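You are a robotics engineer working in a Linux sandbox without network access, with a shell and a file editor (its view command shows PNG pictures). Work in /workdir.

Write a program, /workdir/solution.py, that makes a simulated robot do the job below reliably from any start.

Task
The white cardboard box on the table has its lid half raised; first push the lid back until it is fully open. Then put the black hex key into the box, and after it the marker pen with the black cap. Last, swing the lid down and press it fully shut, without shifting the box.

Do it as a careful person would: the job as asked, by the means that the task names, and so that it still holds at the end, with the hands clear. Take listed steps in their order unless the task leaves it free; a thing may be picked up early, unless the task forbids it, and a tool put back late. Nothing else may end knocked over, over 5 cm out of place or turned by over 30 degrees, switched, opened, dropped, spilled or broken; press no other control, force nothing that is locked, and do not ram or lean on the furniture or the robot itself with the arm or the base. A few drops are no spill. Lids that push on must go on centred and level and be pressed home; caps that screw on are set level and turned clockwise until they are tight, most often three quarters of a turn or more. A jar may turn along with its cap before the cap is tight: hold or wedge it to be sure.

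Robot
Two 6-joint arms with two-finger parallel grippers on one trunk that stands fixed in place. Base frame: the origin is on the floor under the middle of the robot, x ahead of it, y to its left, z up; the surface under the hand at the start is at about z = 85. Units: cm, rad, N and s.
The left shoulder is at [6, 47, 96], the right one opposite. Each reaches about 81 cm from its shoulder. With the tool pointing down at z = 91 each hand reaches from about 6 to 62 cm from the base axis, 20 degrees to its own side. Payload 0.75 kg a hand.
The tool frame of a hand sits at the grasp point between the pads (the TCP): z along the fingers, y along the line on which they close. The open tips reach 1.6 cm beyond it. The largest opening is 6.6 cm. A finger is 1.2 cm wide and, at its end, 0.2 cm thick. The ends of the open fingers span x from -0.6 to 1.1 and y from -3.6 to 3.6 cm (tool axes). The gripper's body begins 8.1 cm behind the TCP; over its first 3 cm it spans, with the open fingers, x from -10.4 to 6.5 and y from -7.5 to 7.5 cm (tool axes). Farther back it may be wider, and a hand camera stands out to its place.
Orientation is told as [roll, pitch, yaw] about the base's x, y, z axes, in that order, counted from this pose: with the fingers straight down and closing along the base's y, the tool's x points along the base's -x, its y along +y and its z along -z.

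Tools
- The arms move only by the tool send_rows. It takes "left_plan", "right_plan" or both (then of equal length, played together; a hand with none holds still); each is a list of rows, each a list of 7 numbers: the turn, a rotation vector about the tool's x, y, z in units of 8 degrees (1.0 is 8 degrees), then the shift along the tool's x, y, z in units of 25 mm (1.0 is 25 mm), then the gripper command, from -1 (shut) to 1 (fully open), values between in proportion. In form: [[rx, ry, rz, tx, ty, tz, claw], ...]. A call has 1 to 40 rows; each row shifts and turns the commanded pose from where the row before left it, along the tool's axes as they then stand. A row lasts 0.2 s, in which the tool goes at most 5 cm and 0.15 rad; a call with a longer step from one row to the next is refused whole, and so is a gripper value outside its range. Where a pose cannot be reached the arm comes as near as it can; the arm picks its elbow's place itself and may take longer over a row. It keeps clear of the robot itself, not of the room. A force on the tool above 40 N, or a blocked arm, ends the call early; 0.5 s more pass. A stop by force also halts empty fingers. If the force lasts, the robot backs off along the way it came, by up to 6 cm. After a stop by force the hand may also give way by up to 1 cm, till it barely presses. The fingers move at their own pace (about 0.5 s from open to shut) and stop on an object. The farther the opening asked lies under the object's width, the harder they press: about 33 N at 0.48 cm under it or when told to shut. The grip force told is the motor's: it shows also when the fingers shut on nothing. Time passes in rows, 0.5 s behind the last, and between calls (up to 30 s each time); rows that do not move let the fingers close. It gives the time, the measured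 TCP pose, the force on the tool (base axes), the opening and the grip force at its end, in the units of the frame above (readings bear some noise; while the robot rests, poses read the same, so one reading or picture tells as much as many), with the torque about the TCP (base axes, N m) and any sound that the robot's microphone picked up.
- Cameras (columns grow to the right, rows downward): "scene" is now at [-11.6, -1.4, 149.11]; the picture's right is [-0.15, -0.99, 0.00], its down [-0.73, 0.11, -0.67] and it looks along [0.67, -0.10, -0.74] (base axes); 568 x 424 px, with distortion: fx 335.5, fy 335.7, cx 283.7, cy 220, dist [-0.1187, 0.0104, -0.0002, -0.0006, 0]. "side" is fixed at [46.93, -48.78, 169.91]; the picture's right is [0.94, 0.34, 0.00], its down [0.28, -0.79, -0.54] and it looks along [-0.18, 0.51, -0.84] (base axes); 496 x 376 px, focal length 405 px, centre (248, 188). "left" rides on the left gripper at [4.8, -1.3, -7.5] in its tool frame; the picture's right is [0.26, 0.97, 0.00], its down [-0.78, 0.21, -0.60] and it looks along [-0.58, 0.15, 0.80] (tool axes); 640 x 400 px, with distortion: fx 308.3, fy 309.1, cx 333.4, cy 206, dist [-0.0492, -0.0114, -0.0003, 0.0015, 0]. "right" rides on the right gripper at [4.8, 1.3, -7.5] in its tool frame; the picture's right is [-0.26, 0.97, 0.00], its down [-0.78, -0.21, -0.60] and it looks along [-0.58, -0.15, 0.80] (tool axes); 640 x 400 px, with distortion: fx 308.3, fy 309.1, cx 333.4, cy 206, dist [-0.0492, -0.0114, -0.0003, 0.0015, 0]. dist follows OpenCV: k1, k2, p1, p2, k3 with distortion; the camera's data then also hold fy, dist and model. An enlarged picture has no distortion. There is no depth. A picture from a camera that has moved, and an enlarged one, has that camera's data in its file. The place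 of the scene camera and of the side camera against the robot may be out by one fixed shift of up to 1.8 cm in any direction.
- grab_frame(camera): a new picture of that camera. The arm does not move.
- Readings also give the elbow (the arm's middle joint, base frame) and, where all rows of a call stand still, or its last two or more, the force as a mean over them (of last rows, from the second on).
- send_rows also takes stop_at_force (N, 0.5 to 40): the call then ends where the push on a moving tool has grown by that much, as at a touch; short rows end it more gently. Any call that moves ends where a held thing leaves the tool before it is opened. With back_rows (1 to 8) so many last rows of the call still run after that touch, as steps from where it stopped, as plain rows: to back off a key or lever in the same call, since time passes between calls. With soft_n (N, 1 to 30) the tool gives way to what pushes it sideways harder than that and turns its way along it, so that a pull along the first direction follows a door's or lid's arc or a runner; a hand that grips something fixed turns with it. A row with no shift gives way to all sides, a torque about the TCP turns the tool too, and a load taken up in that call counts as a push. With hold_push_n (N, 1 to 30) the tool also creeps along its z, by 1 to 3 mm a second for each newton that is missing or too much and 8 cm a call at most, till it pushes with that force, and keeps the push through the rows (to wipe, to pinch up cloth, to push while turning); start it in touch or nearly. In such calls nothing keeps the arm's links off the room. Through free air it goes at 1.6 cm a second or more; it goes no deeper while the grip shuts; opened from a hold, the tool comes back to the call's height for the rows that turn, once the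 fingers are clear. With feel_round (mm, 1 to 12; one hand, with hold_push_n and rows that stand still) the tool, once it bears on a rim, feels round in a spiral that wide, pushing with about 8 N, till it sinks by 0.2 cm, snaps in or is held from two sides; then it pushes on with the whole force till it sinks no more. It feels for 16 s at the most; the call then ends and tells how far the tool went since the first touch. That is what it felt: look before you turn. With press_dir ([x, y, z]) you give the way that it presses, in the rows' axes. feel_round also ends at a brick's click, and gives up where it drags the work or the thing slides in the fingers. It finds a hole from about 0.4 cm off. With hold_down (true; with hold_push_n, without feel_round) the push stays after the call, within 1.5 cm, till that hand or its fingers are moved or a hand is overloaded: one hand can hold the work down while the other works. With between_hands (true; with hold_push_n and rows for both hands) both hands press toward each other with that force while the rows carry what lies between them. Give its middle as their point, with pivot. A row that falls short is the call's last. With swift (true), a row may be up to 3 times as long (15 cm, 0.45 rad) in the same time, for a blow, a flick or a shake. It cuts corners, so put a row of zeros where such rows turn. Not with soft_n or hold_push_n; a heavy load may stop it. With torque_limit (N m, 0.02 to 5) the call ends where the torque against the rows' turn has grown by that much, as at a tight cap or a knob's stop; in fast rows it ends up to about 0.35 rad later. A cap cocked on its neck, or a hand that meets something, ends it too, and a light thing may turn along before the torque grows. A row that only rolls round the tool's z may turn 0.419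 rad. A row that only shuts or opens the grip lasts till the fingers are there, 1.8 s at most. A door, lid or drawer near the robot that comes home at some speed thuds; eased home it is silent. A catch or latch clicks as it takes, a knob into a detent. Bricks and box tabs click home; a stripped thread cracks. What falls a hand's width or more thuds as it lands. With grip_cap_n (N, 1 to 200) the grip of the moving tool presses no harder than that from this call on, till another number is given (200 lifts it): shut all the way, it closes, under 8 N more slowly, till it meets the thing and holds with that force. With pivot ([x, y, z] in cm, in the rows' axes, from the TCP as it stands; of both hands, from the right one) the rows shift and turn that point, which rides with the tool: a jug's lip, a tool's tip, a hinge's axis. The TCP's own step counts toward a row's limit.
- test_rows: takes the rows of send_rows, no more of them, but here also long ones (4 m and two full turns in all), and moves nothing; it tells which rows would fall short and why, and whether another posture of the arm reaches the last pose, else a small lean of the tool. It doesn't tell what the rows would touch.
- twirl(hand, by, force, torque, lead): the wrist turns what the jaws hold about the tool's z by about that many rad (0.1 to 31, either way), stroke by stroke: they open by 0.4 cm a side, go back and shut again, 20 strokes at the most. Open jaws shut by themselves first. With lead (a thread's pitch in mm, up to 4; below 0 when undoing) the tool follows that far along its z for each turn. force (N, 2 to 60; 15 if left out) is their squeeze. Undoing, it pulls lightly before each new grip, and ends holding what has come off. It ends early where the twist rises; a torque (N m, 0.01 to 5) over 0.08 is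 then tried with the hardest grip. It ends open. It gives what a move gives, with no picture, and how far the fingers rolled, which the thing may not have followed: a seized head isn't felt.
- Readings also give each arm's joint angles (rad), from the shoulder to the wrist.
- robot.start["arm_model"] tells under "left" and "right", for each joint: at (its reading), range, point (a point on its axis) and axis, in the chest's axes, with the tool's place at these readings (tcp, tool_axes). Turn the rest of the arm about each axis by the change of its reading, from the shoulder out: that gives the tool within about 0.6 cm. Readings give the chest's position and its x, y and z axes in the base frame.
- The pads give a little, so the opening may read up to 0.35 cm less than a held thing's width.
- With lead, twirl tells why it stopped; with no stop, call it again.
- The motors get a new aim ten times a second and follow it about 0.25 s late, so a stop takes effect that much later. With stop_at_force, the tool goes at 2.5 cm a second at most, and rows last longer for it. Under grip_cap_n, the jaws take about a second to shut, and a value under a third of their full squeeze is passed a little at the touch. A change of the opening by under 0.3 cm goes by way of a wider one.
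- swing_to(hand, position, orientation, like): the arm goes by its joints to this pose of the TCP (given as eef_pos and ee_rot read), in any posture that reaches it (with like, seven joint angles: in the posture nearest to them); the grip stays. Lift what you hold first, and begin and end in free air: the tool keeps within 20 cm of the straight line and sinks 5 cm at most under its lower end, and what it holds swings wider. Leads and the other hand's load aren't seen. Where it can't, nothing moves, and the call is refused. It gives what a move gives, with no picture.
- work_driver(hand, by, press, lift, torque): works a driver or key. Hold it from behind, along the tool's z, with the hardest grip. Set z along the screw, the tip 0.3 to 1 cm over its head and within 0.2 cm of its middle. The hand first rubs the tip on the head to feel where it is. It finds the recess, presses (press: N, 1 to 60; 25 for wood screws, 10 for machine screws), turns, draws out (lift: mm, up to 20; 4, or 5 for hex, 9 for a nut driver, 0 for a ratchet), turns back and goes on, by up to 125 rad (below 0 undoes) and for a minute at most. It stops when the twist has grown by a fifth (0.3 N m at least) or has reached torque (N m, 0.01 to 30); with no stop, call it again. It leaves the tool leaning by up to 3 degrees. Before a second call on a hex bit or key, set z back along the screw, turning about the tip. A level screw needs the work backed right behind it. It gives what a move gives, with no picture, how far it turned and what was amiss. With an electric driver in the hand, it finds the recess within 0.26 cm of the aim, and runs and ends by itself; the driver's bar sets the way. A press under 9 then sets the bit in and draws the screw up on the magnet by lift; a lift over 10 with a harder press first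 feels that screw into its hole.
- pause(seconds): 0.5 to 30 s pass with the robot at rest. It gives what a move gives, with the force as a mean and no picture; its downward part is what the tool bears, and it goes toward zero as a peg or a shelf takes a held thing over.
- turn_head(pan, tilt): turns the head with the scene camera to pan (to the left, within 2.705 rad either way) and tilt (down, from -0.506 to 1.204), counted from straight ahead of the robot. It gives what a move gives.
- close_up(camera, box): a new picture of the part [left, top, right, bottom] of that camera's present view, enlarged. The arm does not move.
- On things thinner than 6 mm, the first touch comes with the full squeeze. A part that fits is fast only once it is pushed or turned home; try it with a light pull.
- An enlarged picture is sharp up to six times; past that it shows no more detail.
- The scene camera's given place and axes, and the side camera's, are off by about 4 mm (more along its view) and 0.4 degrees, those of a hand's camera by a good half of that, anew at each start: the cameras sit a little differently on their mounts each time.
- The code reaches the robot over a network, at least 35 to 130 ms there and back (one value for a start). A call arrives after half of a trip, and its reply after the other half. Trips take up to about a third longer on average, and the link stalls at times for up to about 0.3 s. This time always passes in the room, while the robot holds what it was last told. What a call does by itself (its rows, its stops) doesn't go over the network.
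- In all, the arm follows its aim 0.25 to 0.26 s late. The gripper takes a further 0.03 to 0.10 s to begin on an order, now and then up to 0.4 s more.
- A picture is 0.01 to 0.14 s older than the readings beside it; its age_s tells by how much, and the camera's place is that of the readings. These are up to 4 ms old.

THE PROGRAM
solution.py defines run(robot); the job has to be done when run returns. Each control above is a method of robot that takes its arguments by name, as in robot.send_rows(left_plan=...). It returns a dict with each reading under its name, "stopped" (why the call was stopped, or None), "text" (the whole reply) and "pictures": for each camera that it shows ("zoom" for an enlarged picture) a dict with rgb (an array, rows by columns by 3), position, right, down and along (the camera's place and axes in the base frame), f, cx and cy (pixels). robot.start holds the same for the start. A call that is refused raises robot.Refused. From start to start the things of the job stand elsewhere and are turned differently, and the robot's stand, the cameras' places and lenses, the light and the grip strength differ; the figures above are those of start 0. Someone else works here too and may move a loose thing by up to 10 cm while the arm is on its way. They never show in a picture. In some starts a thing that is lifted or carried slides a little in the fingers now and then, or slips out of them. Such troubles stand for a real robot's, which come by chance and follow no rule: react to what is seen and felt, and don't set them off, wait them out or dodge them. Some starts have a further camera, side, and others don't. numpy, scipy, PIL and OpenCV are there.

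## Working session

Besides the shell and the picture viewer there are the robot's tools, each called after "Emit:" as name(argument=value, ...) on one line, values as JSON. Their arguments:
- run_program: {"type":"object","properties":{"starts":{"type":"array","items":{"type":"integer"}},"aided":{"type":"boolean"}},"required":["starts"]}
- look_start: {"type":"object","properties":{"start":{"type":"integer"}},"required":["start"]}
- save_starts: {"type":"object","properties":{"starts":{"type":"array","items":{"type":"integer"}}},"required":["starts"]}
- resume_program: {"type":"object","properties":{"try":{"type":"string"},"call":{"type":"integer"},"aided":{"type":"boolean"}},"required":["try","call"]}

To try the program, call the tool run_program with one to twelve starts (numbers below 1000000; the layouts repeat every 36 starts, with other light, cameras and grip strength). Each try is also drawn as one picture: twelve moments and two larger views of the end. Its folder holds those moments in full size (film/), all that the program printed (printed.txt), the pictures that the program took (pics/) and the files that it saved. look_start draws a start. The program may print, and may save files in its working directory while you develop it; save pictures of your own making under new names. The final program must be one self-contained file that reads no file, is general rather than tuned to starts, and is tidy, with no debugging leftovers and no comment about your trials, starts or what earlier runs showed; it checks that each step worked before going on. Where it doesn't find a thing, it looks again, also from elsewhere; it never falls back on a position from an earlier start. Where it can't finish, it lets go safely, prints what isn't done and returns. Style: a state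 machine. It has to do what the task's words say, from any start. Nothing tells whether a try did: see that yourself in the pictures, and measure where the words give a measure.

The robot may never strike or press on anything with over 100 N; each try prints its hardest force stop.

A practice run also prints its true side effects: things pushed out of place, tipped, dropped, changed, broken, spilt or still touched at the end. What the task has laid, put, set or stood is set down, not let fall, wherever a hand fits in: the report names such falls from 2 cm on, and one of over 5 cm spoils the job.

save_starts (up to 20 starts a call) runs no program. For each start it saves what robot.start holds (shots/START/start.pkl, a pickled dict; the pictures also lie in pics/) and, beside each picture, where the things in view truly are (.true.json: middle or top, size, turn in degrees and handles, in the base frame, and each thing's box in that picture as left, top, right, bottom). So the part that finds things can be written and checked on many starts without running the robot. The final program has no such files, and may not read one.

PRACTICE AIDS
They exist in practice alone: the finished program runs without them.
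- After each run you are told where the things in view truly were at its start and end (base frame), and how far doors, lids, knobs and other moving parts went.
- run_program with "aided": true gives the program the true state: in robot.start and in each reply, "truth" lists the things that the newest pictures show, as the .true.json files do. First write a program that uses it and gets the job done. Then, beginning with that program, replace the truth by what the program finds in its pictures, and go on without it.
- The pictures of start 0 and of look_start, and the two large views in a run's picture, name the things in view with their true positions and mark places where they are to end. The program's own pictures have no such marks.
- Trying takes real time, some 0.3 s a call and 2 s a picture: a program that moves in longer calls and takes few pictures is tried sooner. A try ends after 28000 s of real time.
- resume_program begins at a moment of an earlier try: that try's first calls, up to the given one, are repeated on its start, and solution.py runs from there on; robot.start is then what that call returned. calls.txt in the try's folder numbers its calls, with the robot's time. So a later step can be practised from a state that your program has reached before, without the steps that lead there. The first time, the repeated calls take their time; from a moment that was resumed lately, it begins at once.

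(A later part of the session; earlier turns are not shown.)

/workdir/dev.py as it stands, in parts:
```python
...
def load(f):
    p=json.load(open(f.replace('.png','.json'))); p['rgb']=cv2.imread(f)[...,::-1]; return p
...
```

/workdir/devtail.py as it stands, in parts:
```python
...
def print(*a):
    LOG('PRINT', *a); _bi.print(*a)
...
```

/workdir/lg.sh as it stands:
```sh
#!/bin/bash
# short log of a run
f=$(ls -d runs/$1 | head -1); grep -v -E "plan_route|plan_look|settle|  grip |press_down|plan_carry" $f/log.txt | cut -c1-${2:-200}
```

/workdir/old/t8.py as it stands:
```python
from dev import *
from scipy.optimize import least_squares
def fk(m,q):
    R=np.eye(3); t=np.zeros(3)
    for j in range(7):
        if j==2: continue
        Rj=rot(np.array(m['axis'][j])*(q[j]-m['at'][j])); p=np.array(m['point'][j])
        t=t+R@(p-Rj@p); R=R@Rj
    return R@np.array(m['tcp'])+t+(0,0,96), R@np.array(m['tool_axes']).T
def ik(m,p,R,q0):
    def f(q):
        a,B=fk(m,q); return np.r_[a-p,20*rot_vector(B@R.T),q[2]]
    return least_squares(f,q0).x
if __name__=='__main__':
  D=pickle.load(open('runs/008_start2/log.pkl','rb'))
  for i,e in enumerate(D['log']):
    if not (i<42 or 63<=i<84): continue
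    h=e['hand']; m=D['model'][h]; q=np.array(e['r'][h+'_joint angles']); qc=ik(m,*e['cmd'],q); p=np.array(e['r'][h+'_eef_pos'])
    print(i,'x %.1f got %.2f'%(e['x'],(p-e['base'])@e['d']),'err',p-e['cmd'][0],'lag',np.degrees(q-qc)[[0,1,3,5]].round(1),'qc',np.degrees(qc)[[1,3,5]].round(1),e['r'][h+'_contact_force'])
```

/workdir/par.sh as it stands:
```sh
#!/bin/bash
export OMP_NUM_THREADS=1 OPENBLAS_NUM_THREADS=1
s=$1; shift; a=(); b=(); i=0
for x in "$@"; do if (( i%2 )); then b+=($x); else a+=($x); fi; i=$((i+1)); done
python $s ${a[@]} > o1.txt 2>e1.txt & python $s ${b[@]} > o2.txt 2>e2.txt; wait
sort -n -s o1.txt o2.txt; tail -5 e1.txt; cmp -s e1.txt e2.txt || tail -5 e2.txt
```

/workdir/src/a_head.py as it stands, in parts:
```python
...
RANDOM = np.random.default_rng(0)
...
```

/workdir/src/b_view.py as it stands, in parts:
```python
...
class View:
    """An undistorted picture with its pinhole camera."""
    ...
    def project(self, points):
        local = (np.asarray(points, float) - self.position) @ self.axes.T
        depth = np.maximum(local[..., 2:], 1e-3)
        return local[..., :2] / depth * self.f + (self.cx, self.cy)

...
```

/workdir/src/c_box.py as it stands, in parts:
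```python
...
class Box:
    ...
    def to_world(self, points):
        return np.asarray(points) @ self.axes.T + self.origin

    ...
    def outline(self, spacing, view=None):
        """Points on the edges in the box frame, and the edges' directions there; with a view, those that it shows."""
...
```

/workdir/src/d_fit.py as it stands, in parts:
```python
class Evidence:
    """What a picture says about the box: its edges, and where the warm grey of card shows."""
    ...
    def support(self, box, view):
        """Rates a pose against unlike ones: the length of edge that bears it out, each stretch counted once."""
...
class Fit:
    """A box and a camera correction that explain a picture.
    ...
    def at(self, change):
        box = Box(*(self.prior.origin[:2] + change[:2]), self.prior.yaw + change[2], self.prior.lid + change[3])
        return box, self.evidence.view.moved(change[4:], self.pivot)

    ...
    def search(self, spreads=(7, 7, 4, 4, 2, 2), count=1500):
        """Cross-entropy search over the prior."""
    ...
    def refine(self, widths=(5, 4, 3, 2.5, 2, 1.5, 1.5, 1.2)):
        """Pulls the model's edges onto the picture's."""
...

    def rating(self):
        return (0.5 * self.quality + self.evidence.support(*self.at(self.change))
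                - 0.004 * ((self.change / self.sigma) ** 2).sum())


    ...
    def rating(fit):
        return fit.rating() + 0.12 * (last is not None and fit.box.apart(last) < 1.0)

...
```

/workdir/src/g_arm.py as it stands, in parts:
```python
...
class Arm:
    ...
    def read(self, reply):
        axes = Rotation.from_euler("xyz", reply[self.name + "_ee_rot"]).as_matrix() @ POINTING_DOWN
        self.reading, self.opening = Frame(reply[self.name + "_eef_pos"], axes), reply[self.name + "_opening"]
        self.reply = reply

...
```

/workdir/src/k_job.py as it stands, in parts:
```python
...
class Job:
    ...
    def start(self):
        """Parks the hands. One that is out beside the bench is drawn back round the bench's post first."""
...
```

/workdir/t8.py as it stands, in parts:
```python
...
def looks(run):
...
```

```bash
cd /workdir && for r in runs/01[245]_start*; do echo "$r: $(grep -E 'touch_table|does not rest' $r/log.txt | sed -e 's/.*touch_table //; s/.*does not rest.*/BAD/; s/ (.*//; s/droop//' | tr '\n' ';')"; done; ./lg.sh 015_start11 170 | head -90
```

```text
runs/012_start0: 
runs/012_start2: 
runs/014_start12: 
runs/014_start16: right  0.21 raw 86.71;right  0.04 raw 86.98;
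runs/014_start25: right  -0.12 raw 87.20;right  -0.30 raw 86.94;left  0.66 raw 86.71;right  -0.48 raw 86.72;right  -0.18 raw 87.00;left  0.75 raw 86.79;
runs/014_start7: 
runs/015_start11: right  0.10 raw 86.68;right  0.13 raw 86.69;right  0.08 raw 86.67;right  0.54 raw 87.01;BAD;left  1.33 raw 86.78;left  0.88 raw 86.71;left  0.58 raw 86.64;left  0.58 raw 86.64;left  0.56 raw 86.64;left  0.68 raw 86.70;left  0.60 raw 86.69;left  0.54 raw 86.63;left  0.44 raw 86.61;left  0.42 raw 86.62;
runs/015_start12: right  0.57 raw 87.15;right  0.58 raw 86.79;right  0.53 raw 86.79;right  1.07 raw 87.08;right  0.76 raw 86.87;right  0.54 raw 86.64;right  0.35 raw 86.81;left  0.54 raw 87.33;
runs/015_start6: 
runs/015_start7: BAD;right  1.36 raw 86.48;right  1.40 raw 86.67;BAD;left  0.42 raw 88.10;BAD;left  -0.37 raw 87.25;right  1.14 raw 86.85;right  1.37 raw 86.78;left  -0.38 raw 87.60;
[  0     0s] start ========== cpu 0
[  7    11s] survey ========== cpu 0
[  9    11s]   measure_box box [54.69  9.09] yaw 150.5 lid 75.2 | err [-0.21 -0.91] -0.5 true lid 74.9 q 0.87 cam [-0.   -0.    0.   -0.    0.    0.01] (0.2s)
[ 10    11s]   find hex key [ 50.9  -30.26] yaw 1 side 1 sc 1.00 | err [-1.02 -0.61] -0 z 85.2 (3.1s)
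[ 11    11s]   find marker pen [ 48.36 -34.49] yaw 186 side 1 sc 1.00 | err [-0.74 -0.89] -2 z 85.9 (2.1s)
[ 11    11s] next_action hex key [ 50.9  -30.26] yaw 1 side 1 sc 1.00 | err [-1.02 -0.61] -0 z 85.2 ; marker pen [ 48.36 -34.49] yaw 186 side 1 sc 1.00 | err [-0.74 -0.89
[ 11    11s]   plan hex key lid 150 rl cost 3.61 grip [ 0.69 -0.12 -0.01  0.55] spot [ 42.15 -14.14] (13.2s)
[ 11    11s]   plan hex key lid 75 r'l'l cost 3.85 grip [ 0.31 -0.17 -0.04  1.35] spot [45.64 -5.61] (18.7s)
[ 11    11s]   plan marker pen lid 150 rl cost 4.10 grip [ 0.53  0.1  -0.06  1.77] spot [ 42.4 -14.5] (12.7s)
[ 11    11s]   plan marker pen lid 75 r'l cost 3.06 grip [ 0.85  0.05 -0.04  1.24] spot [ 41.51 -11.75] (10.6s)
[ 11    11s] fetch ========== cpu 62
[ 20    56s]   learn right saw [ 2.28  0.44 -0.64] [-0.27 -1.08  0.64] sd [0.31 0.22 0.13] [0.1  0.14 0.08] total [ 2.13  0.5  -0.63] [-0.25 -1.03  0.65] (0.0s)
[ 20    56s]   calibrate q 0.71 seen 1.00 (3.5s)
[ 28    70s]   look_for marker pen [ 49.41 -35.  ] yaw 189 side 1 sc 1.00 | err [ 0.31 -1.4 ] 1 z 85.9 (0.2s)
[ 35    80s]   still_lies True marker pen [ 49.41 -35.  ] yaw 189 side 1 sc 0.93 | err [ 0.31 -1.4 ] 1 z 85.9 (0.0s)
[ 40    87s]   touch_table right droop 0.10 raw 86.68 (0.0s)
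[ 46    95s] set_down ========== cpu 70
[ 56   111s]   touch_table right droop 0.13 raw 86.69 (0.0s)
[ 61   119s] survey ========== cpu 72
[ 71   130s]   measure_box box [54.69  9.08] yaw 150.5 lid 75.1 | err [-0.21 -0.92] -0.5 true lid 74.9 q 0.86 cam [ 0. -0.  0.  0.  0.  0.] (0.2s)
[ 72   130s]   find hex key [ 50.92 -30.39] yaw 1 side 1 sc 1.00 | err [-1.01 -0.74] -0 z 85.2 (3.3s)
[ 75   130s]   find marker pen [ 39.41 -11.62] yaw 89 side 1 sc 0.82 | err [-1.19 -0.92] -0 z 86.0 (3.0s)
[ 75   130s] next_action hex key [ 50.92 -30.39] yaw 1 side 1 sc 1.00 | err [-1.01 -0.74] -0 z 85.2 ; marker pen [ 39.41 -11.62] yaw 89 side 1 sc 0.82 | err [-1.19 -0.92]
[ 75   130s]   plan marker pen lid 150 l cost 1.99 grip [ 0.89  0.41 -0.33  1.97] spot [55.05  8.31] (4.6s)
[ 75   130s] open_lid ========== cpu 86
[ 75   130s]   plan_stroke left to 135 cost 0.27 open 0.0 n [-2.12  0.1  -0.71  5.12  9.66  0.06  0.55  0.45  0.01] (2.0s)
[ 84   156s]   learn left saw [ 1.92 -1.91 -1.28] [-0.62 -1.62  1.18] sd [0.25 0.19 0.16] [0.07 0.09 0.08] total [ 1.71 -1.87 -1.26] [-0.61 -1.57  1.16] (0.0s)
[ 89   162s]   learn left saw [ 2.19 -0.71  0.06] [-0.22 -0.45  0.77] sd [0.23 0.19 0.14] [0.07 0.09 0.09] total [ 2.93 -2.41 -1.46] [-0.75 -1.8   1.57] (0.0s)
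[ 89   162s]   calibrate q 0.65 seen 0.86 (6.3s)
[113   197s] survey ========== cpu 96
[122   206s]   measure_box box [54.64  9.16] yaw 150.5 lid 150.4 | err [-0.26 -0.84] -0.5 true lid 150.0 q 0.79 cam [ 0. -0.  0.  0.  0.  0.] (0.2s)
[123   206s]   find hex key [ 50.92 -30.31] yaw 0 side 1 sc 1.00 | err [-1.01 -0.66] -1 z 85.2 (2.9s)
[126   206s]   find marker pen [ 40.07 -11.34] yaw 89 side 1 sc 0.82 | err [-0.53 -0.64] -0 z 86.0 (2.5s)
[126   206s] next_action hex key [ 50.92 -30.31] yaw 0 side 1 sc 1.00 | err [-1.01 -0.66] -1 z 85.2 ; marker pen [ 40.07 -11.34] yaw 89 side 1 sc 0.82 | err [-0.53 -0.64]
[126   206s]   plan hex key lid 150 rl cost 4.38 grip [0.1  0.01 0.11 0.59] spot [ 46.9  -13.05] (12.1s)
[126   206s] fetch ========== cpu 116
[133   235s]   look_for hex key [ 51.86 -30.67] yaw -0 side 1 sc 1.00 | err [-0.06 -1.02] -1 z 85.2 (0.3s)
[138   243s]   still_lies True hex key [ 51.86 -30.67] yaw -0 side 1 sc 0.87 | err [-0.06 -1.02] -1 z 85.2 (0.0s)
[143   250s]   touch_table right droop 0.08 raw 86.67 (0.0s)
[149   259s] set_down ========== cpu 120
[160   274s]   touch_table right droop 0.54 raw 87.01 (0.0s)
[164   282s] survey ========== cpu 122
[174   292s]   measure_box box [54.63  9.15] yaw 150.5 lid 150.5 | err [-0.27 -0.85] -0.5 true lid 150.0 q 0.80 cam [ 0. -0.  0.  0. -0.  0.] (0.2s)
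[175   292s]   find hex key [ 46.09 -12.81] yaw 341 side 1 sc 1.00 | err [-0.68 -0.75] 1 z 85.2 (3.0s)
[178   292s]   find marker pen [ 39.54 -11.39] yaw 89 side 1 sc 0.82 | err [-1.06 -0.69] 0 z 86.0 (2.9s)
[178   292s] next_action hex key [ 46.09 -12.81] yaw 341 side 1 sc 1.00 | err [-0.68 -0.75] 1 z 85.2 ; marker pen [ 39.54 -11.39] yaw 89 side 1 sc 0.82 | err [-1.06 -0.69
[178   292s]   plan hex key lid 150 l cost 3.49 grip [ 0.44 -0.65 -0.17  0.39] spot [54.58  7.31] (20.3s)
[178   292s] fetch ========== cpu 151
[186   330s]   learn left saw [-1.64  1.34  0.12] [ 0.11  0.34 -0.42] sd [0.25 0.2  0.16] [0.09 0.12 0.07] total [ 1.92 -1.94 -1.17] [-0.76 -1.56  1.02] (0.0s)
[186   330s]   calibrate q 0.74 seen 0.89 (3.1s)
[193   340s]   look_for hex key [ 48.41 -14.02] yaw 340 side 1 sc 0.99 | err [ 1.64 -1.96] 0 z 85.2 (0.3s)
[201   351s]   still_lies True hex key [ 48.41 -14.02] yaw 340 side 1 sc 0.89 | err [ 1.64 -1.96] 0 z 85.2 (0.0s)
[206   359s] PRINT FETCH: the left hand does not rest on the table
[206   359s] recover ========== cpu 157
[206   359s] survey ========== cpu 157
[220   376s]   measure_box box [54.85  9.95] yaw 146.2 lid 150.4 | err [-0.25 -0.85] 0.2 true lid 150.0 q 0.77 cam [ 0. -0. -0.  0. -0.  0.] (0.2s)
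[221   376s]   find hex key [ 45.9  -12.77] yaw 341 side 1 sc 1.00 | err [-0.87 -0.71] 1 z 85.2 (3.0s)
[224   376s]   find marker pen [ 39.28 -10.67] yaw 103 side 1 sc 0.85 | err [-0.72 -0.97] -3 z 86.0 (2.8s)
[224   376s] next_action hex key [ 45.9  -12.77] yaw 341 side 1 sc 1.00 | err [-0.87 -0.71] 1 z 85.2 ; marker pen [ 39.28 -10.67] yaw 103 side 1 sc 0.85 | err [-0.72 -0.9
[224   376s]   plan hex key lid 150 l cost 3.42 grip [ 0.55 -0.65 -0.2   0.35] spot [55.81  9.  ] (19.3s)
[224   376s] fetch ========== cpu 185
[232   413s]   learn left saw [-1.35  0.57  0.09] [ 0.12  0.32 -0.06] sd [0.25 0.21 0.16] [0.1  0.12 0.08] total [ 1.39 -1.62 -1.04] [-0.71 -1.41  0.98] (0.0s)
[232   413s]   calibrate q 0.74 seen 0.93 (3.2s)
[239   423s]   look_for hex key [ 48.01 -13.81] yaw 340 side 1 sc 0.98 | err [ 1.24 -1.76] -0 z 85.2 (0.3s)
[246   433s]   still_lies True hex key [ 48.01 -13.81] yaw 340 side 1 sc 0.91 | err [ 1.24 -1.76] -0 z 85.2 (0.0s)
[252   441s]   touch_table left droop 1.33 raw 86.78 (0.0s)
[258   450s] set_down ========== cpu 192
[258   450s] PRINT SET_DOWN: no clear way for the left hand
[258   450s] recover ========== cpu 193
[273   470s]   measure_box box [54.87  9.98] yaw 146.0 lid 150.4 | err [-0.23 -0.82] 0.0 true lid 150.0 q 0.78 cam [ 0. -0. -0.  0.  0.  0.] (0.2s)
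[273   470s]   plan hex key lid 150 l cost 0.70 grip [ 0.12 -0.65 -0.2   0.81] spot [53.35  9.35] (2.1s)
[273   470s] set_down ========== cpu 198
[277   480s] TEXT heard: thud | stopped in row 4 (left hand): the held thing left the tool; the commanded pose is now the measured one
[277   480s] PRINT SET_DOWN: the left arm stopped: stopped in row 4 (left hand): the held thing left the tool; the commanded pose is now the measured one
[277   480s] recover ========== cpu 199
[278   483s] TEXT heard: thud, thud, thud
[278   483s] survey ========== cpu 199
[285   489s]   measure_box box [54.95  9.93] yaw 145.9 lid 150.4 | err [-0.25 -0.87] -0.1 true lid 150.0 q 0.78 cam [ 0. -0. -0. -0. -0.  0.] (0.2s)
[288   489s]   find hex key [ 36.45 -13.  ] yaw 88 side -1 sc 0.83 | err [ 26.04 -35.46] -85 z 0.2 (5.0s)
[291   489s]   find marker pen [ 39.3  -10.72] yaw 103 side 1 sc 0.84 | err [-0.7  -1.02] -3 z 86.0 (2.7s)
[291   489s] next_action hex key [ 36.45 -13.  ] yaw 88 side -1 sc 0.83 | err [ 26.04 -35.46] -85 z 0.2 ; marker pen [ 39.3  -10.72] yaw 103 side 1 sc 0.84 | err [-0.7  -
[291   489s]   plan hex key lid 150 l cost 4.05 grip [ 0.25  0.46 -0.18  1.11] spot [54.45 10.48] (20.6s)
[291   489s] fetch ========== cpu 230
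[299   530s]   learn left saw [-0.65  0.21 -0.13] [ 0.08  0.12 -0.16] sd [0.24 0.21 0.15] [0.09 0.12 0.09] total [ 1.13 -1.5  -0.99] [-0.68 -1.39  0.91] (0.0s)
[299   530s]   calibrate q 0.71 seen 0.91 (3.3s)
[305   540s]   look_for hex key [ 37.06 -12.34] yaw 91 side -1 sc 0.72 | err [ 26.65 -34.8 ] -82 z 0.2 (0.6s)
[311   549s]   still_lies True hex key [ 37.06 -12.34] yaw 91 side -1 sc 0.69 | err [ 26.65 -34.8 ] -82 z 0.2 (0.0s)
[319   558s]   touch_table left droop 0.88 raw 86.71 (0.0s)
[326   570s] PRINT FETCH: the fingers missed the hex key
[326   570s] recover ========== cpu 237
```

```bash
cd /workdir && ./par.sh t8.py 015_start7 015_start6 014_start7 014_start12 2>&1 | cut -c1-150; grep -n "hold_push" runs/015_start7/moves.txt | cut -c1-230 | head -30; python - <<'E'
import pickle
s=pickle.load(open('/workdir/shots/0/start.pkl','rb'))
m=s['arm_model']['left']
for k,v in m.items(): print(k,v)
E
```

```text
014_start7 l s/021 1 [ 38.58  16.29 110.84] [-0.19 -0.01 -0.41] | [1.21 1.23 1.7 ] [-0.34 -0.15 -0.67] q0.59
014_start12 l s/023 1 [ 48.77  16.97 114.72] [-0.15  0.7   2.05] | [-0.27  0.35  0.46] [-0.01  0.14  0.53] q0.81
014_start12 l s/036 1 [ 49.7   22.54 110.69] [ 0.35 -0.23 -1.92] | [-0.91  0.01  0.43] [-0.01 -0.1   0.15] q0.82
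015_start7 l s/022 1 [ 35.7   13.91 111.24] [ 0.06  0.   -1.76] | [1.35 0.41 2.36] [-0.46 -0.4  -1.41] q0.57
015_start7 r /083_ 1 [ 34.52   6.63 113.07] [ 0.64  0.5  -0.95] | [-0.27  1.45 -2.81] [-0.55  0.74  1.31] q0.69
015_start7 l s/147 1 [ 40.04  11.56 118.25] [-0.29  0.54  1.61] | [2.47 3.49 0.  ] [ 0.19 -0.81 -0.06] q0.55
015_start7 l s/228 0 [ 40.34  17.17 107.48] [-0.03 -0.04 -0.71] | [0.91 2.4  1.77] [-0.4   0.27  0.06] q0.65
015_start7 r /253_ 0 [29.67 -4.92 98.97] [ 0.15 -0.16  0.36] | [ 0.98 -0.03 -3.94] [-0.49  0.25  0.6 ] q0.70
015_start6 l s/025 1 [ 37.79  13.36 110.87] [ 0.25  0.06 -1.76] | [ 2.46 -1.34  1.33] [ 0.35 -0.08  0.69] q0.72
015_start6 l s/031 0 [ 48.75  22.85 115.1 ] [ 0.35  0.57 -2.35] | [ 0.97 -0.89  1.1 ] [ 0.39 -0.06  0.24] q0.81
015_start6 l s/057 1 [ 35.9   12.08 110.38] [ 0.38  0.12 -1.97] | [ 0.05 -1.9   0.39] [0.31 0.96 0.51] q0.72
015_start6 r /116_ 1 [ 45.41  -2.99 112.77] [-0.44  0.7   3.02] | [ 3.17  1.68 -0.75] [0.27 0.02 0.43] q0.72
015_start6 r /127_ 1 [ 35.32  -3.21 111.01] [ 0.46 -0.11 -0.  ] | [ 2.14  0.85 -1.23] [-0.5  -0.12  0.3 ] q0.77
015_start6 l s/153 0 [ 36.21  10.77 105.36] [-0.05 -0.03 -0.85] | [ 2.52 -1.57  1.59] [0.4  0.07 0.04] q0.82
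015_start6 l s/160 0 [ 51.47  21.77 102.22] [ 0.12 -0.18 -1.74] | [2.14 0.39 1.04] [0.56 0.08 0.06] q0.86
015_start6 l s/179 1 [ 30.8    8.77 114.93] [-0.27 -0.24 -0.07] | [ 1.61 -1.65  1.48] [ 0.19  0.35 -0.09] q0.75
015_start6 l s/222 1 [ 34.8   13.   117.34] [ 0.42  0.09 -1.91] | [ 2.12 -1.93  1.66] [ 0.06 -0.25  0.91] q0.74
015_start6 l s/268 1 [ 39.99  10.83 110.73] [ 0.53  0.32 -1.98] | [ 1.01 -2.    1.42] [ 0.28 -0.13  0.54] q0.80
015_start6 l s/310 1 [ 34.35  14.71 117.23] [ 0.37  0.02 -1.75] | [ 3.95 -1.92  2.11] [-0.   -0.94  1.18] q0.67
015_start6 l s/354 1 [ 41.43  11.98 112.44] [ 0.21  0.64 -2.86] | [ 1.03 -1.87  1.37] [ 0.03 -0.21  0.41] q0.75
015_start6 l s/397 1 [ 35.98  15.21 121.26] [-0.57 -0.09 -0.02] | [ 2.04 -0.71  1.22] [-0.09  0.45 -0.11] q0.75
015_start6 l s/436 1 [ 38.31  11.63 110.  ] [-0.35 -0.14 -0.35] | [2.75 3.73 0.83] [1.47 0.22 0.67] q0.58
260:260 520.3 send_rows right rows=10 {'hold_push_n': 2.0} p=[43.6, -2.99, 87.01] r=[-0.094, 0.609, -1.658] F=[-2.0, -0.7, 7.6] o=2.55 g=0.1 stop=None lid=150.0 box=[43.0, 13.7, 89.3] key=[43.7, 1.6, 85.3] pen=[36.7, -33.5, 85.9]
295:295 590.5 send_rows right rows=10 {'hold_push_n': 2.0} p=[41.51, -4.5, 86.48] r=[0.0, 0.565, -1.635] F=[-9.7, -12.0, 8.9] o=2.47 g=0.1 stop=None lid=150.0 box=[43.0, 13.7, 89.3] key=[40.8, -1.7, 85.2] pen=[36.7, -33.5, 85.9]
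297:297 593.9 send_rows right rows=5 {'hold_push_n': 2.0} p=[41.73, -4.51, 86.46] r=[0.007, 0.569, -1.635] F=[-1.3, -5.8, 8.3] o=1.18 g=0.1 stop=None lid=150.0 box=[43.0, 13.7, 89.3] key=[40.8, -1.7, 85.2] pen=[36.7, -33.5, 85.9]
322:322 631.6 send_rows right rows=10 {'hold_push_n': 2.0} p=[37.75, -14.01, 86.67] r=[-0.033, 0.572, 2.257] F=[-4.5, -5.9, 8.9] o=0.46 g=22.7 stop=None lid=150.0 box=[43.0, 13.7, 89.3] key=[40.3, -14.7, 85.3] pen=[36.7, -33.5, 85
371:371 705.8 send_rows left rows=10 {'hold_push_n': 2.0} p=[35.62, -14.48, 87.01] r=[0.091, 0.619, 2.374] F=[0.4, -3.6, 11.9] o=2.55 g=0.2 stop=None lid=150.0 box=[43.0, 13.7, 89.3] key=[39.8, -15.1, 85.2] pen=[36.7, -33.5, 85.9]
467:467 849.6 send_rows left rows=10 {'hold_push_n': 2.0} p=[36.04, -14.19, 88.1] r=[0.061, 0.634, 2.285] F=[2.7, -5.2, 7.1] o=2.55 g=0.1 stop=None lid=150.0 box=[42.3, 15.0, 89.3] key=[39.6, -14.8, 85.2] pen=[36.7, -33.5, 85.9]
469:469 852.9 send_rows left rows=5 {'hold_push_n': 2.0} p=[36.11, -14.27, 87.27] r=[0.061, 0.644, 2.283] F=[1.6, -4.7, 8.1] o=1.25 g=0.0 stop=None lid=150.0 box=[42.3, 15.0, 89.3] key=[39.7, -14.9, 85.3] pen=[36.7, -33.5, 85.9]
520:520 935.7 send_rows left rows=10 {'hold_push_n': 2.0} p=[36.46, -12.51, 86.93] r=[0.021, 0.581, 2.265] F=[3.4, -8.5, 11.6] o=2.58 g=0.1 stop=None lid=150.0 box=[42.3, 15.0, 89.3] key=[40.1, -13.3, 85.2] pen=[36.7, -33.5, 85.9]
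567:567 1009.7 send_rows left rows=10 {'hold_push_n': 2.0} p=[36.64, -12.83, 87.25] r=[-0.009, -0.58, -0.911] F=[3.0, -5.9, 8.8] o=2.55 g=0.1 stop=None lid=150.0 box=[42.3, 15.0, 89.3] key=[40.1, -13.3, 85.2] pen=[36.7, -33.5, 85.
569:569 1013.0 send_rows left rows=5 {'hold_push_n': 2.0} p=[36.67, -12.81, 87.22] r=[-0.012, -0.58, -0.908] F=[0.8, -3.8, 7.9] o=1.18 g=0.9 stop=None lid=150.0 box=[42.3, 15.0, 89.3] key=[40.6, -13.1, 85.2] pen=[36.7, -33.5, 85.9
631:631 1108.1 send_rows right rows=10 {'hold_push_n': 2.0} p=[36.38, -34.64, 86.85] r=[-0.035, -0.171, 1.522] F=[1.5, -0.4, 7.1] o=3.8 g=0.1 stop=None lid=150.0 box=[42.3, 15.0, 89.3] key=[44.9, 16.3, 85.6] pen=[36.7, -33.5, 85.9
633:633 1111.3 send_rows right rows=5 {'hold_push_n': 2.0} p=[36.34, -34.64, 86.75] r=[-0.031, -0.169, 1.522] F=[1.4, 0.1, 9.3] o=2.51 g=0.1 stop=None lid=150.0 box=[42.3, 15.0, 89.3] key=[44.9, 16.3, 85.6] pen=[36.7, -33.5, 85.9]
647:647 1131.3 send_rows right rows=10 {'hold_push_n': 2.0} p=[39.91, -12.01, 86.78] r=[-0.035, -0.175, 1.819] F=[-2.1, -1.1, 4.7] o=1.56 g=23.2 stop=None lid=150.0 box=[42.3, 15.0, 89.3] key=[44.9, 16.3, 85.6] pen=[39.8, -10.6, 8
699:699 1209.5 send_rows left rows=10 {'hold_push_n': 2.0} p=[38.42, -11.61, 87.6] r=[0.324, -0.464, -1.55] F=[-6.6, 13.3, 7.3] o=3.8 g=0.1 stop=None lid=150.0 box=[42.3, 15.0, 89.3] key=[44.9, 16.3, 85.6] pen=[39.7, -10.6, 85.9]
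701:701 1212.8 send_rows left rows=5 {'hold_push_n': 2.0} p=[38.4, -11.7, 87.45] r=[0.33, -0.466, -1.553] F=[-1.7, 3.3, 8.9] o=2.51 g=0.2 stop=None lid=150.0 box=[42.3, 15.0, 89.3] key=[44.9, 16.3, 85.6] pen=[39.7, -10.6, 85.9]
811:811 1366.4 send_rows left rows=12 {'hold_push_n': 3.0} p=[42.42, 18.25, 95.44] r=[-0.007, -0.11, -0.007] F=[-0.9, -0.2, 6.9] o=0.0 g=17.9 stop=None lid=-0.0 box=[42.3, 15.1, 89.3] key=[44.9, 16.4, 85.6] pen=[42.2, 14.4, 86.6]
at [1.04563, 0.29723, 0.0, 0.85992, -0.00087, 1.99631, 1.04441]
range [[-3.05433, 3.05433], [-1.81514, 1.22173], [0.0, 0.0], [0.03491, 3.10669], [-3.05433, 3.05433], [-1.8326, 2.19911], [-3.05433, 3.05433]]
point [[6.0, 47.0, -4.81], [6.0, 47.0, 0.0], [6.0, 47.0, 0.0], [13.26, 34.47, 26.94], [22.44, 18.62, 34.98], [27.03, 10.7, 39.0], [26.97, 10.81, 28.53]]
axis [[0.0, 0.0, -1.0], [0.8653, 0.5013, 0.0], [0.0, 0.0, 0.0], [0.8653, 0.5013, 0.0], [-0.459, 0.7923, -0.402], [0.8651, 0.5016, 0.0008], [0.0052, -0.0106, 0.9999]]
slides [False, False, False, False, False, False, False]
tcp [26.93, 10.91, 19.03]
tool_axes [[-1.0, 0.0001, 0.0044], [0.0002, 0.9999, 0.0106], [-0.0044, 0.0106, -0.9999]]
```

```bash
cd /workdir && cat > t11.py <<'E'
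from t8 import *
ims=[]
for s,h,f,(p,r),box,cal in looks('runs/015_start6'):
    if f[-14:-9] in ('s/025','s/057','s/310','s/436'):
        v=View(load(f)); ev=Evidence(v,box)
        fit=max((Fit(ev,box,[0,0,0,0.003,.04,.04,.04,1.,1.,1.],p).search().refine() for _ in range(2)),key=lambda f:f.rating())
        print(f,np.degrees(box.lid),np.degrees(fit.change[4:7]),fit.change[7:],fit.quality)
        vv=fit.view; P,_=fit.box.outline(0.9,vv); k=2
        im=cv2.resize(v.rgb[...,::-1],None,fx=k,fy=k,interpolation=cv2.INTER_CUBIC); px=vv.project(fit.box.to_world(P))*k+.5
        for q in px: cv2.circle(im,tuple(np.rint(q).astype(int)),1,(0,0,255),-1)
        c=px.mean(0).astype(int); im=cv2.copyMakeBorder(im,400,400,400,400,0)[c[1]+400-310:c[1]+400+310,c[0]+400-380:c[0]+400+380]; ims.append(im)
cv2.imwrite('v/a.png',np.vstack([np.hstack(ims[:2]),np.hstack(ims[2:4])]))
E
python t11.py
```

```text
runs/015_start6/pics/025_left.png 74.9 [ 2.46 -1.34  1.33] [ 0.35 -0.08  0.69] 0.7239653223306998
runs/015_start6/pics/057_left.png 74.9 [ 0.03 -1.92  0.41] [0.31 0.97 0.51] 0.7119625325951761
runs/015_start6/pics/310_left.png 150.0 [ 3.95 -1.94  2.12] [-0.01 -0.95  1.18] 0.6683694531845951
runs/015_start6/pics/436_left.png 150.0 [2.74 3.77 0.77] [1.48 0.23 0.69] 0.5857456461825847
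```

View /workdir/v/a.png

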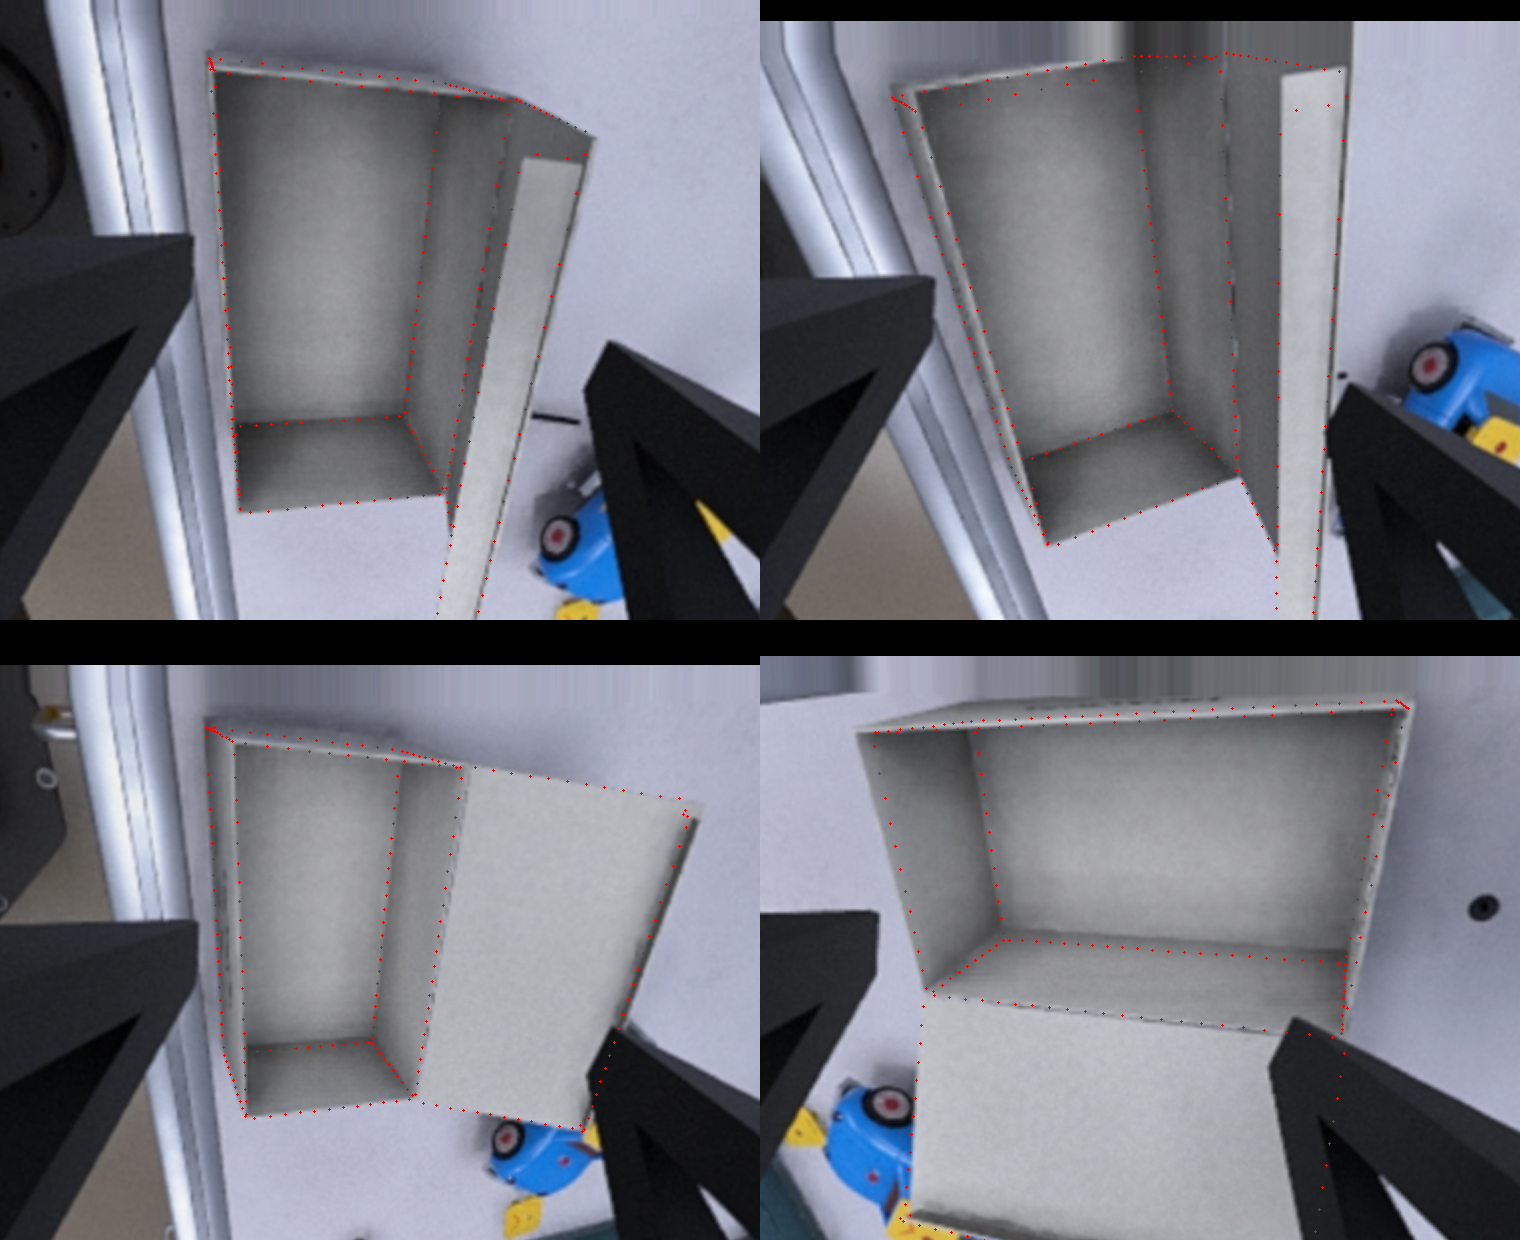

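```bash
cd /workdir && cat > t12.py <<'E'
from t8 import *
for s,h,f,(p,r),box,cal in looks('runs/015_start6'):
    if f[-14:-9] in ('s/025','s/057','s/310','s/436'):
        v=View(load(f)); ev=Evidence(v,box); t=time.time()
        fit=Fit(ev,box,[0,0,0,0.003,.04,.04,.04,1.,1.,1.],p).search().refine(); t1=time.time()
        res=[fit]
        for k in range(30):
            b=max(res,key=lambda f:f.quality); g=copy.copy(b); g.change=RANDOM.multivariate_normal(b.change,b.covariance*RANDOM.choice([30,100,200])); g.refine((3,2.5,2,1.5,1.2)); res.append(g)
        print(f,t1-t,time.time()-t1, [round(x.quality,2) for x in res])
        for g in [fit]+sorted(res,key=lambda f:-f.quality)[:3]: print('   ',np.degrees(g.change[4:7]),g.change[7:],round(g.quality,3),round(g.rating(),3))
E
python t12.py
```

```text
runs/015_start6/pics/025_left.png 0.5443325042724609 0.4131169319152832 [np.float64(0.72), np.float64(0.64), np.float64(0.47), np.float64(0.76), np.float64(0.55), np.float64(0.74), np.float64(0.49), np.float64(0.76), np.float64(0.5), np.float64(0.75), np.float64(0.47), np.float64(0.76), np.float64(0.73), np.float64(0.74), np.float64(0.65), np.float64(0.76), np.float64(0.65), np.float64(0.76), np.float64(0.75), np.float64(0.72), np.float64(0.63), np.float64(0.74), np.float64(0.76), np.float64(0.76), np.float64(0.56), np.float64(0.75), np.float64(0.67), np.float64(0.76), np.float64(0.72), np.float64(0.73), np.float64(0.75)]
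    [ 2.46 -1.34  1.33] [ 0.35 -0.08  0.69] 0.724 1.77
    [ 1.45 -1.76  1.15] [0.35 0.12 0.29] 0.762 1.818
    [ 1.37 -1.73  0.95] [0.42 0.14 0.22] 0.758 1.804
    [ 1.41 -1.75  1.01] [0.38 0.13 0.26] 0.758 1.811
runs/015_start6/pics/057_left.png 0.4867844581604004 0.3808867931365967 [np.float64(0.72), np.float64(0.63), np.float64(0.71), np.float64(0.7), np.float64(0.63), np.float64(0.57), np.float64(0.69), np.float64(0.81), np.float64(0.8), np.float64(0.66), np.float64(0.75), np.float64(0.71), np.float64(0.55), np.float64(0.57), np.float64(0.72), np.float64(0.81), np.float64(0.78), np.float64(0.79), np.float64(0.81), np.float64(0.78), np.float64(0.8), np.float64(0.78), np.float64(0.8), np.float64(0.74), np.float64(0.8), np.float64(0.78), np.float64(0.79), np.float64(0.75), np.float64(0.81), np.float64(0.65), np.float64(0.56)]
    [ 0.02 -1.89  0.37] [0.32 0.98 0.51] 0.72 1.743
    [ 1.5  -1.92  1.28] [ 0.27 -0.02  0.5 ] 0.812 1.851
    [ 1.54 -1.95  1.27] [ 0.26 -0.03  0.51] 0.809 1.851
    [ 1.43 -2.01  1.18] [ 0.27 -0.    0.39] 0.807 1.858
runs/015_start6/pics/310_left.png 0.43745899200439453 0.3999171257019043 [np.float64(0.67), np.float64(0.62), np.float64(0.67), np.float64(0.44), np.float64(0.67), np.float64(0.68), np.float64(0.77), np.float64(0.77), np.float64(0.77), np.float64(0.67), np.float64(0.77), np.float64(0.74), np.float64(0.53), np.float64(0.76), np.float64(0.76), np.float64(0.64), np.float64(0.51), np.float64(0.77), np.float64(0.71), np.float64(0.77), np.float64(0.5), np.float64(0.44), np.float64(0.67), np.float64(0.77), np.float64(0.75), np.float64(0.66), np.float64(0.77), np.float64(0.77), np.float64(0.68), np.float64(0.77), np.float64(0.77)]
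    [ 3.95 -1.93  2.11] [-0.01 -0.95  1.18] 0.666 1.748
    [ 0.99 -2.13  1.71] [0.03 0.22 0.21] 0.772 1.888
    [ 1.   -2.13  1.71] [0.03 0.22 0.21] 0.771 1.888
    [ 1.   -2.13  1.7 ] [0.03 0.22 0.22] 0.771 1.889
runs/015_start6/pics/436_left.png 0.4404292106628418 0.40322160720825195 [np.float64(0.58), np.float64(0.54), np.float64(0.67), np.float64(0.67), np.float64(0.53), np.float64(0.57), np.float64(0.59), np.float64(0.66), np.float64(0.6), np.float64(0.56), np.float64(0.59), np.float64(0.45), np.float64(0.59), np.float64(0.59), np.float64(0.55), np.float64(0.65), np.float64(0.64), np.float64(0.6), np.float64(0.45), np.float64(0.56), np.float64(0.5), np.float64(0.66), np.float64(0.54), np.float64(0.47), np.float64(0.54), np.float64(0.55), np.float64(0.52), np.float64(0.6), np.float64(0.65), np.float64(0.56), np.float64(0.66)]
    [2.73 3.72 0.81] [1.47 0.24 0.68] 0.585 1.499
    [4.03 5.13 1.  ] [ 2.07 -0.43  0.96] 0.667 1.416
    [1.93 5.59 0.76] [2.01 0.46 1.18] 0.667 1.441
    [4.04 5.16 1.  ] [ 2.08 -0.44  0.97] 0.665 1.409
```

```bash
cd /workdir && python - <<'E'
p='/workdir/src/d_fit.py'; s=open(p).read()
s=s.replace('''    def rating(self):
        return (0.5 * self.quality + self.evidence.support(*self.at(self.change))
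                - 0.004 * ((self.change / self.sigma) ** 2).sum())
''','''    def polished(self, hops=40):
        """The best of many fits refined from near this one, since an edge may have latched onto its neighbour."""
        best = self.refine()
        for _ in range(hops):
            other = copy.copy(best)
            other.change = RANDOM.multivariate_normal(best.change, best.covariance * RANDOM.uniform(4, 22) ** 2)
            best = max(best, other.refine((3, 2.5, 2, 1.5, 1.2)), key=lambda fit: fit.quality - 0.003 * fit.surprise)
        return best

    @property
    def surprise(self):
        return ((self.change / self.sigma) ** 2).sum()

    def rating(self):
        return 0.5 * self.quality + self.evidence.support(*self.at(self.change)) - 0.004 * self.surprise
''')
open(p,'w').write(s)
p='/workdir/t8.py'; s=open(p).read()
s=s.replace("fit=max((Fit(ev,box,[0,0,0,0.003,.04,.04,.04,1.,1.,1.],p).search().refine() for _ in range(2)),key=lambda f:f.rating())","fit=Fit(ev,box,[0,0,0,0.003,.04,.04,.04,1.,1.,1.],p).search().polished()")
open(p,'w').write(s)
E
time ./par.sh t8.py 012_start0 012_start2 014_start16 014_start25 015_start12 015_start11 015_start7 015_start6 014_start7 014_start12 2>&1 | cut -c1-170 | sort -s -k1,2 | sed -e 's/_start/ /'
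```

```text
  ret = ret.dtype.type(ret / rcount)
  self.seen = keep.mean()
numpy/_core/_methods.py:144: RuntimeWarning: invalid value encountered in s
/workdir/src/d_fit.py:139: RuntimeWarning: Mean of empty slice.
012 0 l s/022 1 [ 39.82  14.9  110.44] [ 0.24  0.13 -1.94] | [0.85 0.82 0.44] [0.06 0.74 0.23] q0.77
012 0 l s/034 1 [ 37.35   7.99 113.09] [-0.53  0.22  0.92] | [1.69 0.65 0.13] [0.15 0.59 0.02] q0.76
012 0 l s/163 1 [ 43.08   5.68 118.8 ] [-0.53  0.89  1.03] | [ 0.29 -0.09 -0.3 ] [-0.26  0.7  -0.33] q0.72
012 0 l s/224 0 [ 40.36  12.24 100.05] [ 0.04 -0.02 -1.9 ] | [0.86 0.75 0.74] [0.02 0.53 0.14] q0.77
012 0 l s/296 1 [ 42.35  13.04 107.52] [ 0.24  0.09 -2.  ] | [1.   1.1  0.77] [0.03 0.66 0.29] q0.79
012 0 r /093_ 1 [ 45.62  -2.44 110.89] [-0.46  0.71  2.82] | [ 2.07  3.79 -0.78] [ 0.16 -1.01 -0.  ] q0.81
012 2 l s/022 1 [ 45.55  20.83 110.24] [-0.33  0.06  0.17] | [ 1.42 -2.96 -3.66] [0.12 0.08 0.1 ] q0.75
012 2 l s/028 1 [ 43.14  21.63 112.35] [-0.51 -0.02  0.32] | [ 1.92 -3.31 -3.7 ] [-0.01  0.26  0.23] q0.74
012 2 l s/158 1 [ 43.84  15.81 107.09] [-0.23  0.04  0.28] | [ 2.14 -2.85 -3.98] [ 0.16 -0.3   0.12] q0.70
012 2 l s/221 0 [ 45.16  21.05 104.8 ] [-0.07  0.01 -0.12] | [ 1.71 -1.53 -4.51] [ 0.38 -0.11  0.32] q0.83
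012 2 l s/374 1 [ 46.9   11.45 110.41] [-0.56  0.2   0.73] | [ 3.27 -4.02 -3.27] [ 0.1  -0.43  0.03] q0.65
012 2 r /084_ 1 [ 42.79   6.79 108.21] [ 0.87  0.19 -0.66] | [-0.58 -2.32  1.3 ] [-0.29 -0.    0.19] q0.74
014 12 l s/023 1 [ 48.77  16.97 114.72] [-0.15  0.7   2.05] | [-1.11  0.31  0.24] [0.05 0.31 0.2 ] q0.82
014 12 l s/036 1 [ 49.7   22.54 110.69] [ 0.35 -0.23 -1.92] | [-0.91  0.01  0.43] [-0.01 -0.1   0.15] q0.83
014 16 l s/290 1 [ 36.22   4.92 111.89] [-0.46 -0.12  0.27] | [-0.5  -1.7  -2.77] [-0.24  0.45  0.66] q0.77
014 16 l s/299 1 [ 45.17  15.63 108.34] [ 0.79  0.19 -2.11] | [ 0.93 -0.35 -2.58] [0.06 0.16 0.81] q0.78
014 16 r /028_ 1 [ 50.49  -8.41 111.13] [-0.31  0.66 -3.08] | [-1.63  0.83 -2.19] [ 0.6  -0.12 -0.42] q0.78
014 16 r /043_ 1 [ 44.04 -14.69 114.36] [ 0.64  0.36 -0.45] | [-3.79  1.35 -1.11] [-0.33  0.01 -0.73] q0.83
014 16 r /103_ 1 [ 40.13  -4.88 109.75] [ 0.15  0.66 -2.56] | [-2.11 -0.84 -2.93] [0.6  0.02 0.15] q0.72
014 16 r /143_ 1 [ 32.8   -7.46 116.55] [ 0.22 -0.33  0.53] | [-2.79 -0.27 -2.84] [ 0.2  -0.45 -0.42] q0.73
014 16 r /219_ 1 [ 34.71  -8.88 116.94] [ 0.3  -0.35  0.48] | [-2.54  0.51 -2.43] [ 0.29 -0.6  -0.41] q0.75
014 16 r /272_ 0 [ 42.11  -6.83 100.86] [ 0.25 -0.17  0.76] | [-3.43 -0.01 -2.16] [ 0.1  -0.38 -0.66] q0.74
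014 25 l s/021 1 [ 39.4   10.41 110.38] [-0.3   0.32  0.72] | [ 0.64 -1.82  2.27] [-0.52 -1.1   0.64] q0.77
014 25 l s/033 1 [ 40.03  20.17 112.99] [ 0.25  0.1  -2.04] | [-1.13 -3.05  1.3 ] [-0.37  0.02  0.76] q0.73
014 7 l s/021 1 [ 38.58  16.29 110.84] [-0.19 -0.01 -0.41] | [-0.42  3.26  0.41] [0.03 0.58 0.07] q0.71
014 7 l s/029 1 [ 36.44  17.68 116.03] [ 0.27  0.06 -1.9 ] | [0.72 3.18 1.06] [-0.04  0.2  -0.41] q0.68
015 11 l s/101 1 [ 48.51  15.8  110.51] [ 0.37  0.18 -2.47] | [-0.28 -1.8  -0.62] [-0.43 -0.12  0.86] q0.82
015 11 l s/106 1 [ 47.24  18.35 111.15] [ 0.42  0.02 -2.21] | [-0.77 -1.6  -0.39] [-0.37 -0.05  0.71] q0.81
015 11 l s/212 1 [ 40.33  14.64 114.96] [-0.23 -0.33 -0.52] | [-0.45 -1.53 -0.42] [-0.55  0.02  0.89] q0.78
015 11 r /024_ 1 [ 42.83  11.49 113.45] [ 1.02  0.72 -0.9 ] | [ 2.12  0.18 -0.29] [-0.21 -0.2   0.72] q0.77
015 12 l s/106 1 [ 46.47  16.54 114.83] [0.17 0.47 2.96] | [0.66 0.09 0.52] [-0.16 -0.46  0.49] q0.82
015 12 l s/115 1 [ 49.95  23.37 108.66] [ 0.15 -0.29 -1.6 ] | [-0.38 -0.14  0.53] [-0.01 -0.22  0.28] q0.80
015 12 l s/357 1 [ 48.34  18.23 107.79] [ 0.27  0.27 -2.65] | [-0.59 -0.42 -0.12] [-0.26  0.03  0.39] q0.81
015 12 l s/419 0 [ 47.65  11.7  101.97] [-0.3  -0.31 -0.88] | [-0.38 -0.3   0.25] [-0.09 -0.06  0.39] q0.86
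015 12 l s/439 1 [ 49.21  12.65 115.61] [ 0.13  0.8  -3.08] | [-1.03 -0.18 -0.4 ] [-0.29  0.23  0.29] q0.81
015 12 r /027_ 1 [ 45.66  -4.79 110.83] [-0.06  0.62 -2.79] | [-1.81 -1.2   1.49] [ 0.06 -0.14  0.18] q0.78
015 12 r /277_ 1 [ 29.88   6.09 111.5 ] [ 0.35 -0.69  0.66] | [-1.81 -2.12  1.15] [-0.12 -0.07  0.29] q0.72
015 12 r /335_ 0 [ 50.02  -1.19 100.94] [-0.09  0.73 -2.04] | [-1.97 -2.05  1.86] [-0.41  0.15  0.12] q0.73
015 6 l s/025 1 [ 37.79  13.36 110.87] [ 0.25  0.06 -1.76] | [ 1.51 -0.71  1.2 ] [0.58 0.1  0.31] q0.77
015 6 l s/031 0 [ 48.75  22.85 115.1 ] [ 0.35  0.57 -2.35] | [ 1.33 -0.85  1.23] [ 0.35 -0.26  0.27] q0.81
015 6 l s/057 1 [ 35.9   12.08 110.38] [ 0.38  0.12 -1.97] | [ 1.42 -2.03  1.18] [ 0.26 -0.    0.39] q0.82
015 6 l s/153 0 [ 36.21  10.77 105.36] [-0.05 -0.03 -0.85] | [ 2.2  -0.75  1.08] [0.73 0.27 0.15] q0.84
015 6 l s/160 0 [ 51.47  21.77 102.22] [ 0.12 -0.18 -1.74] | [2.13 0.39 1.05] [0.56 0.09 0.05] q0.86
015 6 l s/179 1 [ 30.8    8.77 114.93] [-0.27 -0.24 -0.07] | [ 1.6  -0.42  1.33] [0.78 0.41 0.27] q0.78
015 6 l s/222 1 [ 34.8   13.   117.34] [ 0.42  0.09 -1.91] | [ 1.71 -2.11  1.99] [-0.01 -0.35  0.44] q0.82
015 6 l s/268 1 [ 39.99  10.83 110.73] [ 0.53  0.32 -1.98] | [ 0.96 -1.9   1.36] [ 0.34 -0.11  0.53] q0.80
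015 6 l s/310 1 [ 34.35  14.71 117.23] [ 0.37  0.02 -1.75] | [ 1.06 -2.05  1.67] [0.07 0.2  0.29] q0.77
015 6 l s/354 1 [ 41.43  11.98 112.44] [ 0.21  0.64 -2.86] | [ 0.51 -0.72  0.81] [0.67 0.03 0.22] q0.77
015 6 l s/397 1 [ 35.98  15.21 121.26] [-0.57 -0.09 -0.02] | [ 2.05 -0.68  1.25] [-0.08  0.45 -0.11] q0.75
015 6 l s/436 1 [ 38.31  11.63 110.  ] [-0.35 -0.14 -0.35] | [ 1.95 -0.09  0.86] [ 0.64  0.46 -0.12] q0.81
015 6 r /116_ 1 [ 45.41  -2.99 112.77] [-0.44  0.7   3.02] | [ 3.8   1.53 -0.21] [ 0.4  -0.18  0.14] q0.73
015 6 r /127_ 1 [ 35.32  -3.21 111.01] [ 0.46 -0.11 -0.  ] | [ 1.99  1.91 -1.11] [ 0.01 -0.09  0.52] q0.79
015 7 l s/022 1 [ 35.7   13.91 111.24] [ 0.06  0.   -1.76] | [0.3  3.41 0.84] [ 0.07  0.49 -0.13] q0.73
015 7 l s/033 1 [ 38.15  19.52 115.45] [-0.59  0.27  0.43] | [-1.96  2.9  -0.42] [-0.04  0.41  0.23] q0.65
015 7 l s/147 1 [ 40.04  11.56 118.25] [-0.29  0.54  1.61] | [ 0.54  3.54 -0.03] [ 0.2   0.01 -0.02] q0.59
015 7 l s/228 0 [ 40.34  17.17 107.48] [-0.03 -0.04 -0.71] | [1.   2.89 1.19] [-0.15  0.27  0.07] q0.66
015 7 r /083_ 1 [ 34.52   6.63 113.07] [ 0.64  0.5  -0.95] | [-0.29  1.51 -2.8 ] [-0.53  0.75  1.33] q0.69
real	0m58.315s
user	1m39.320s
sys	0m1.367s
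```

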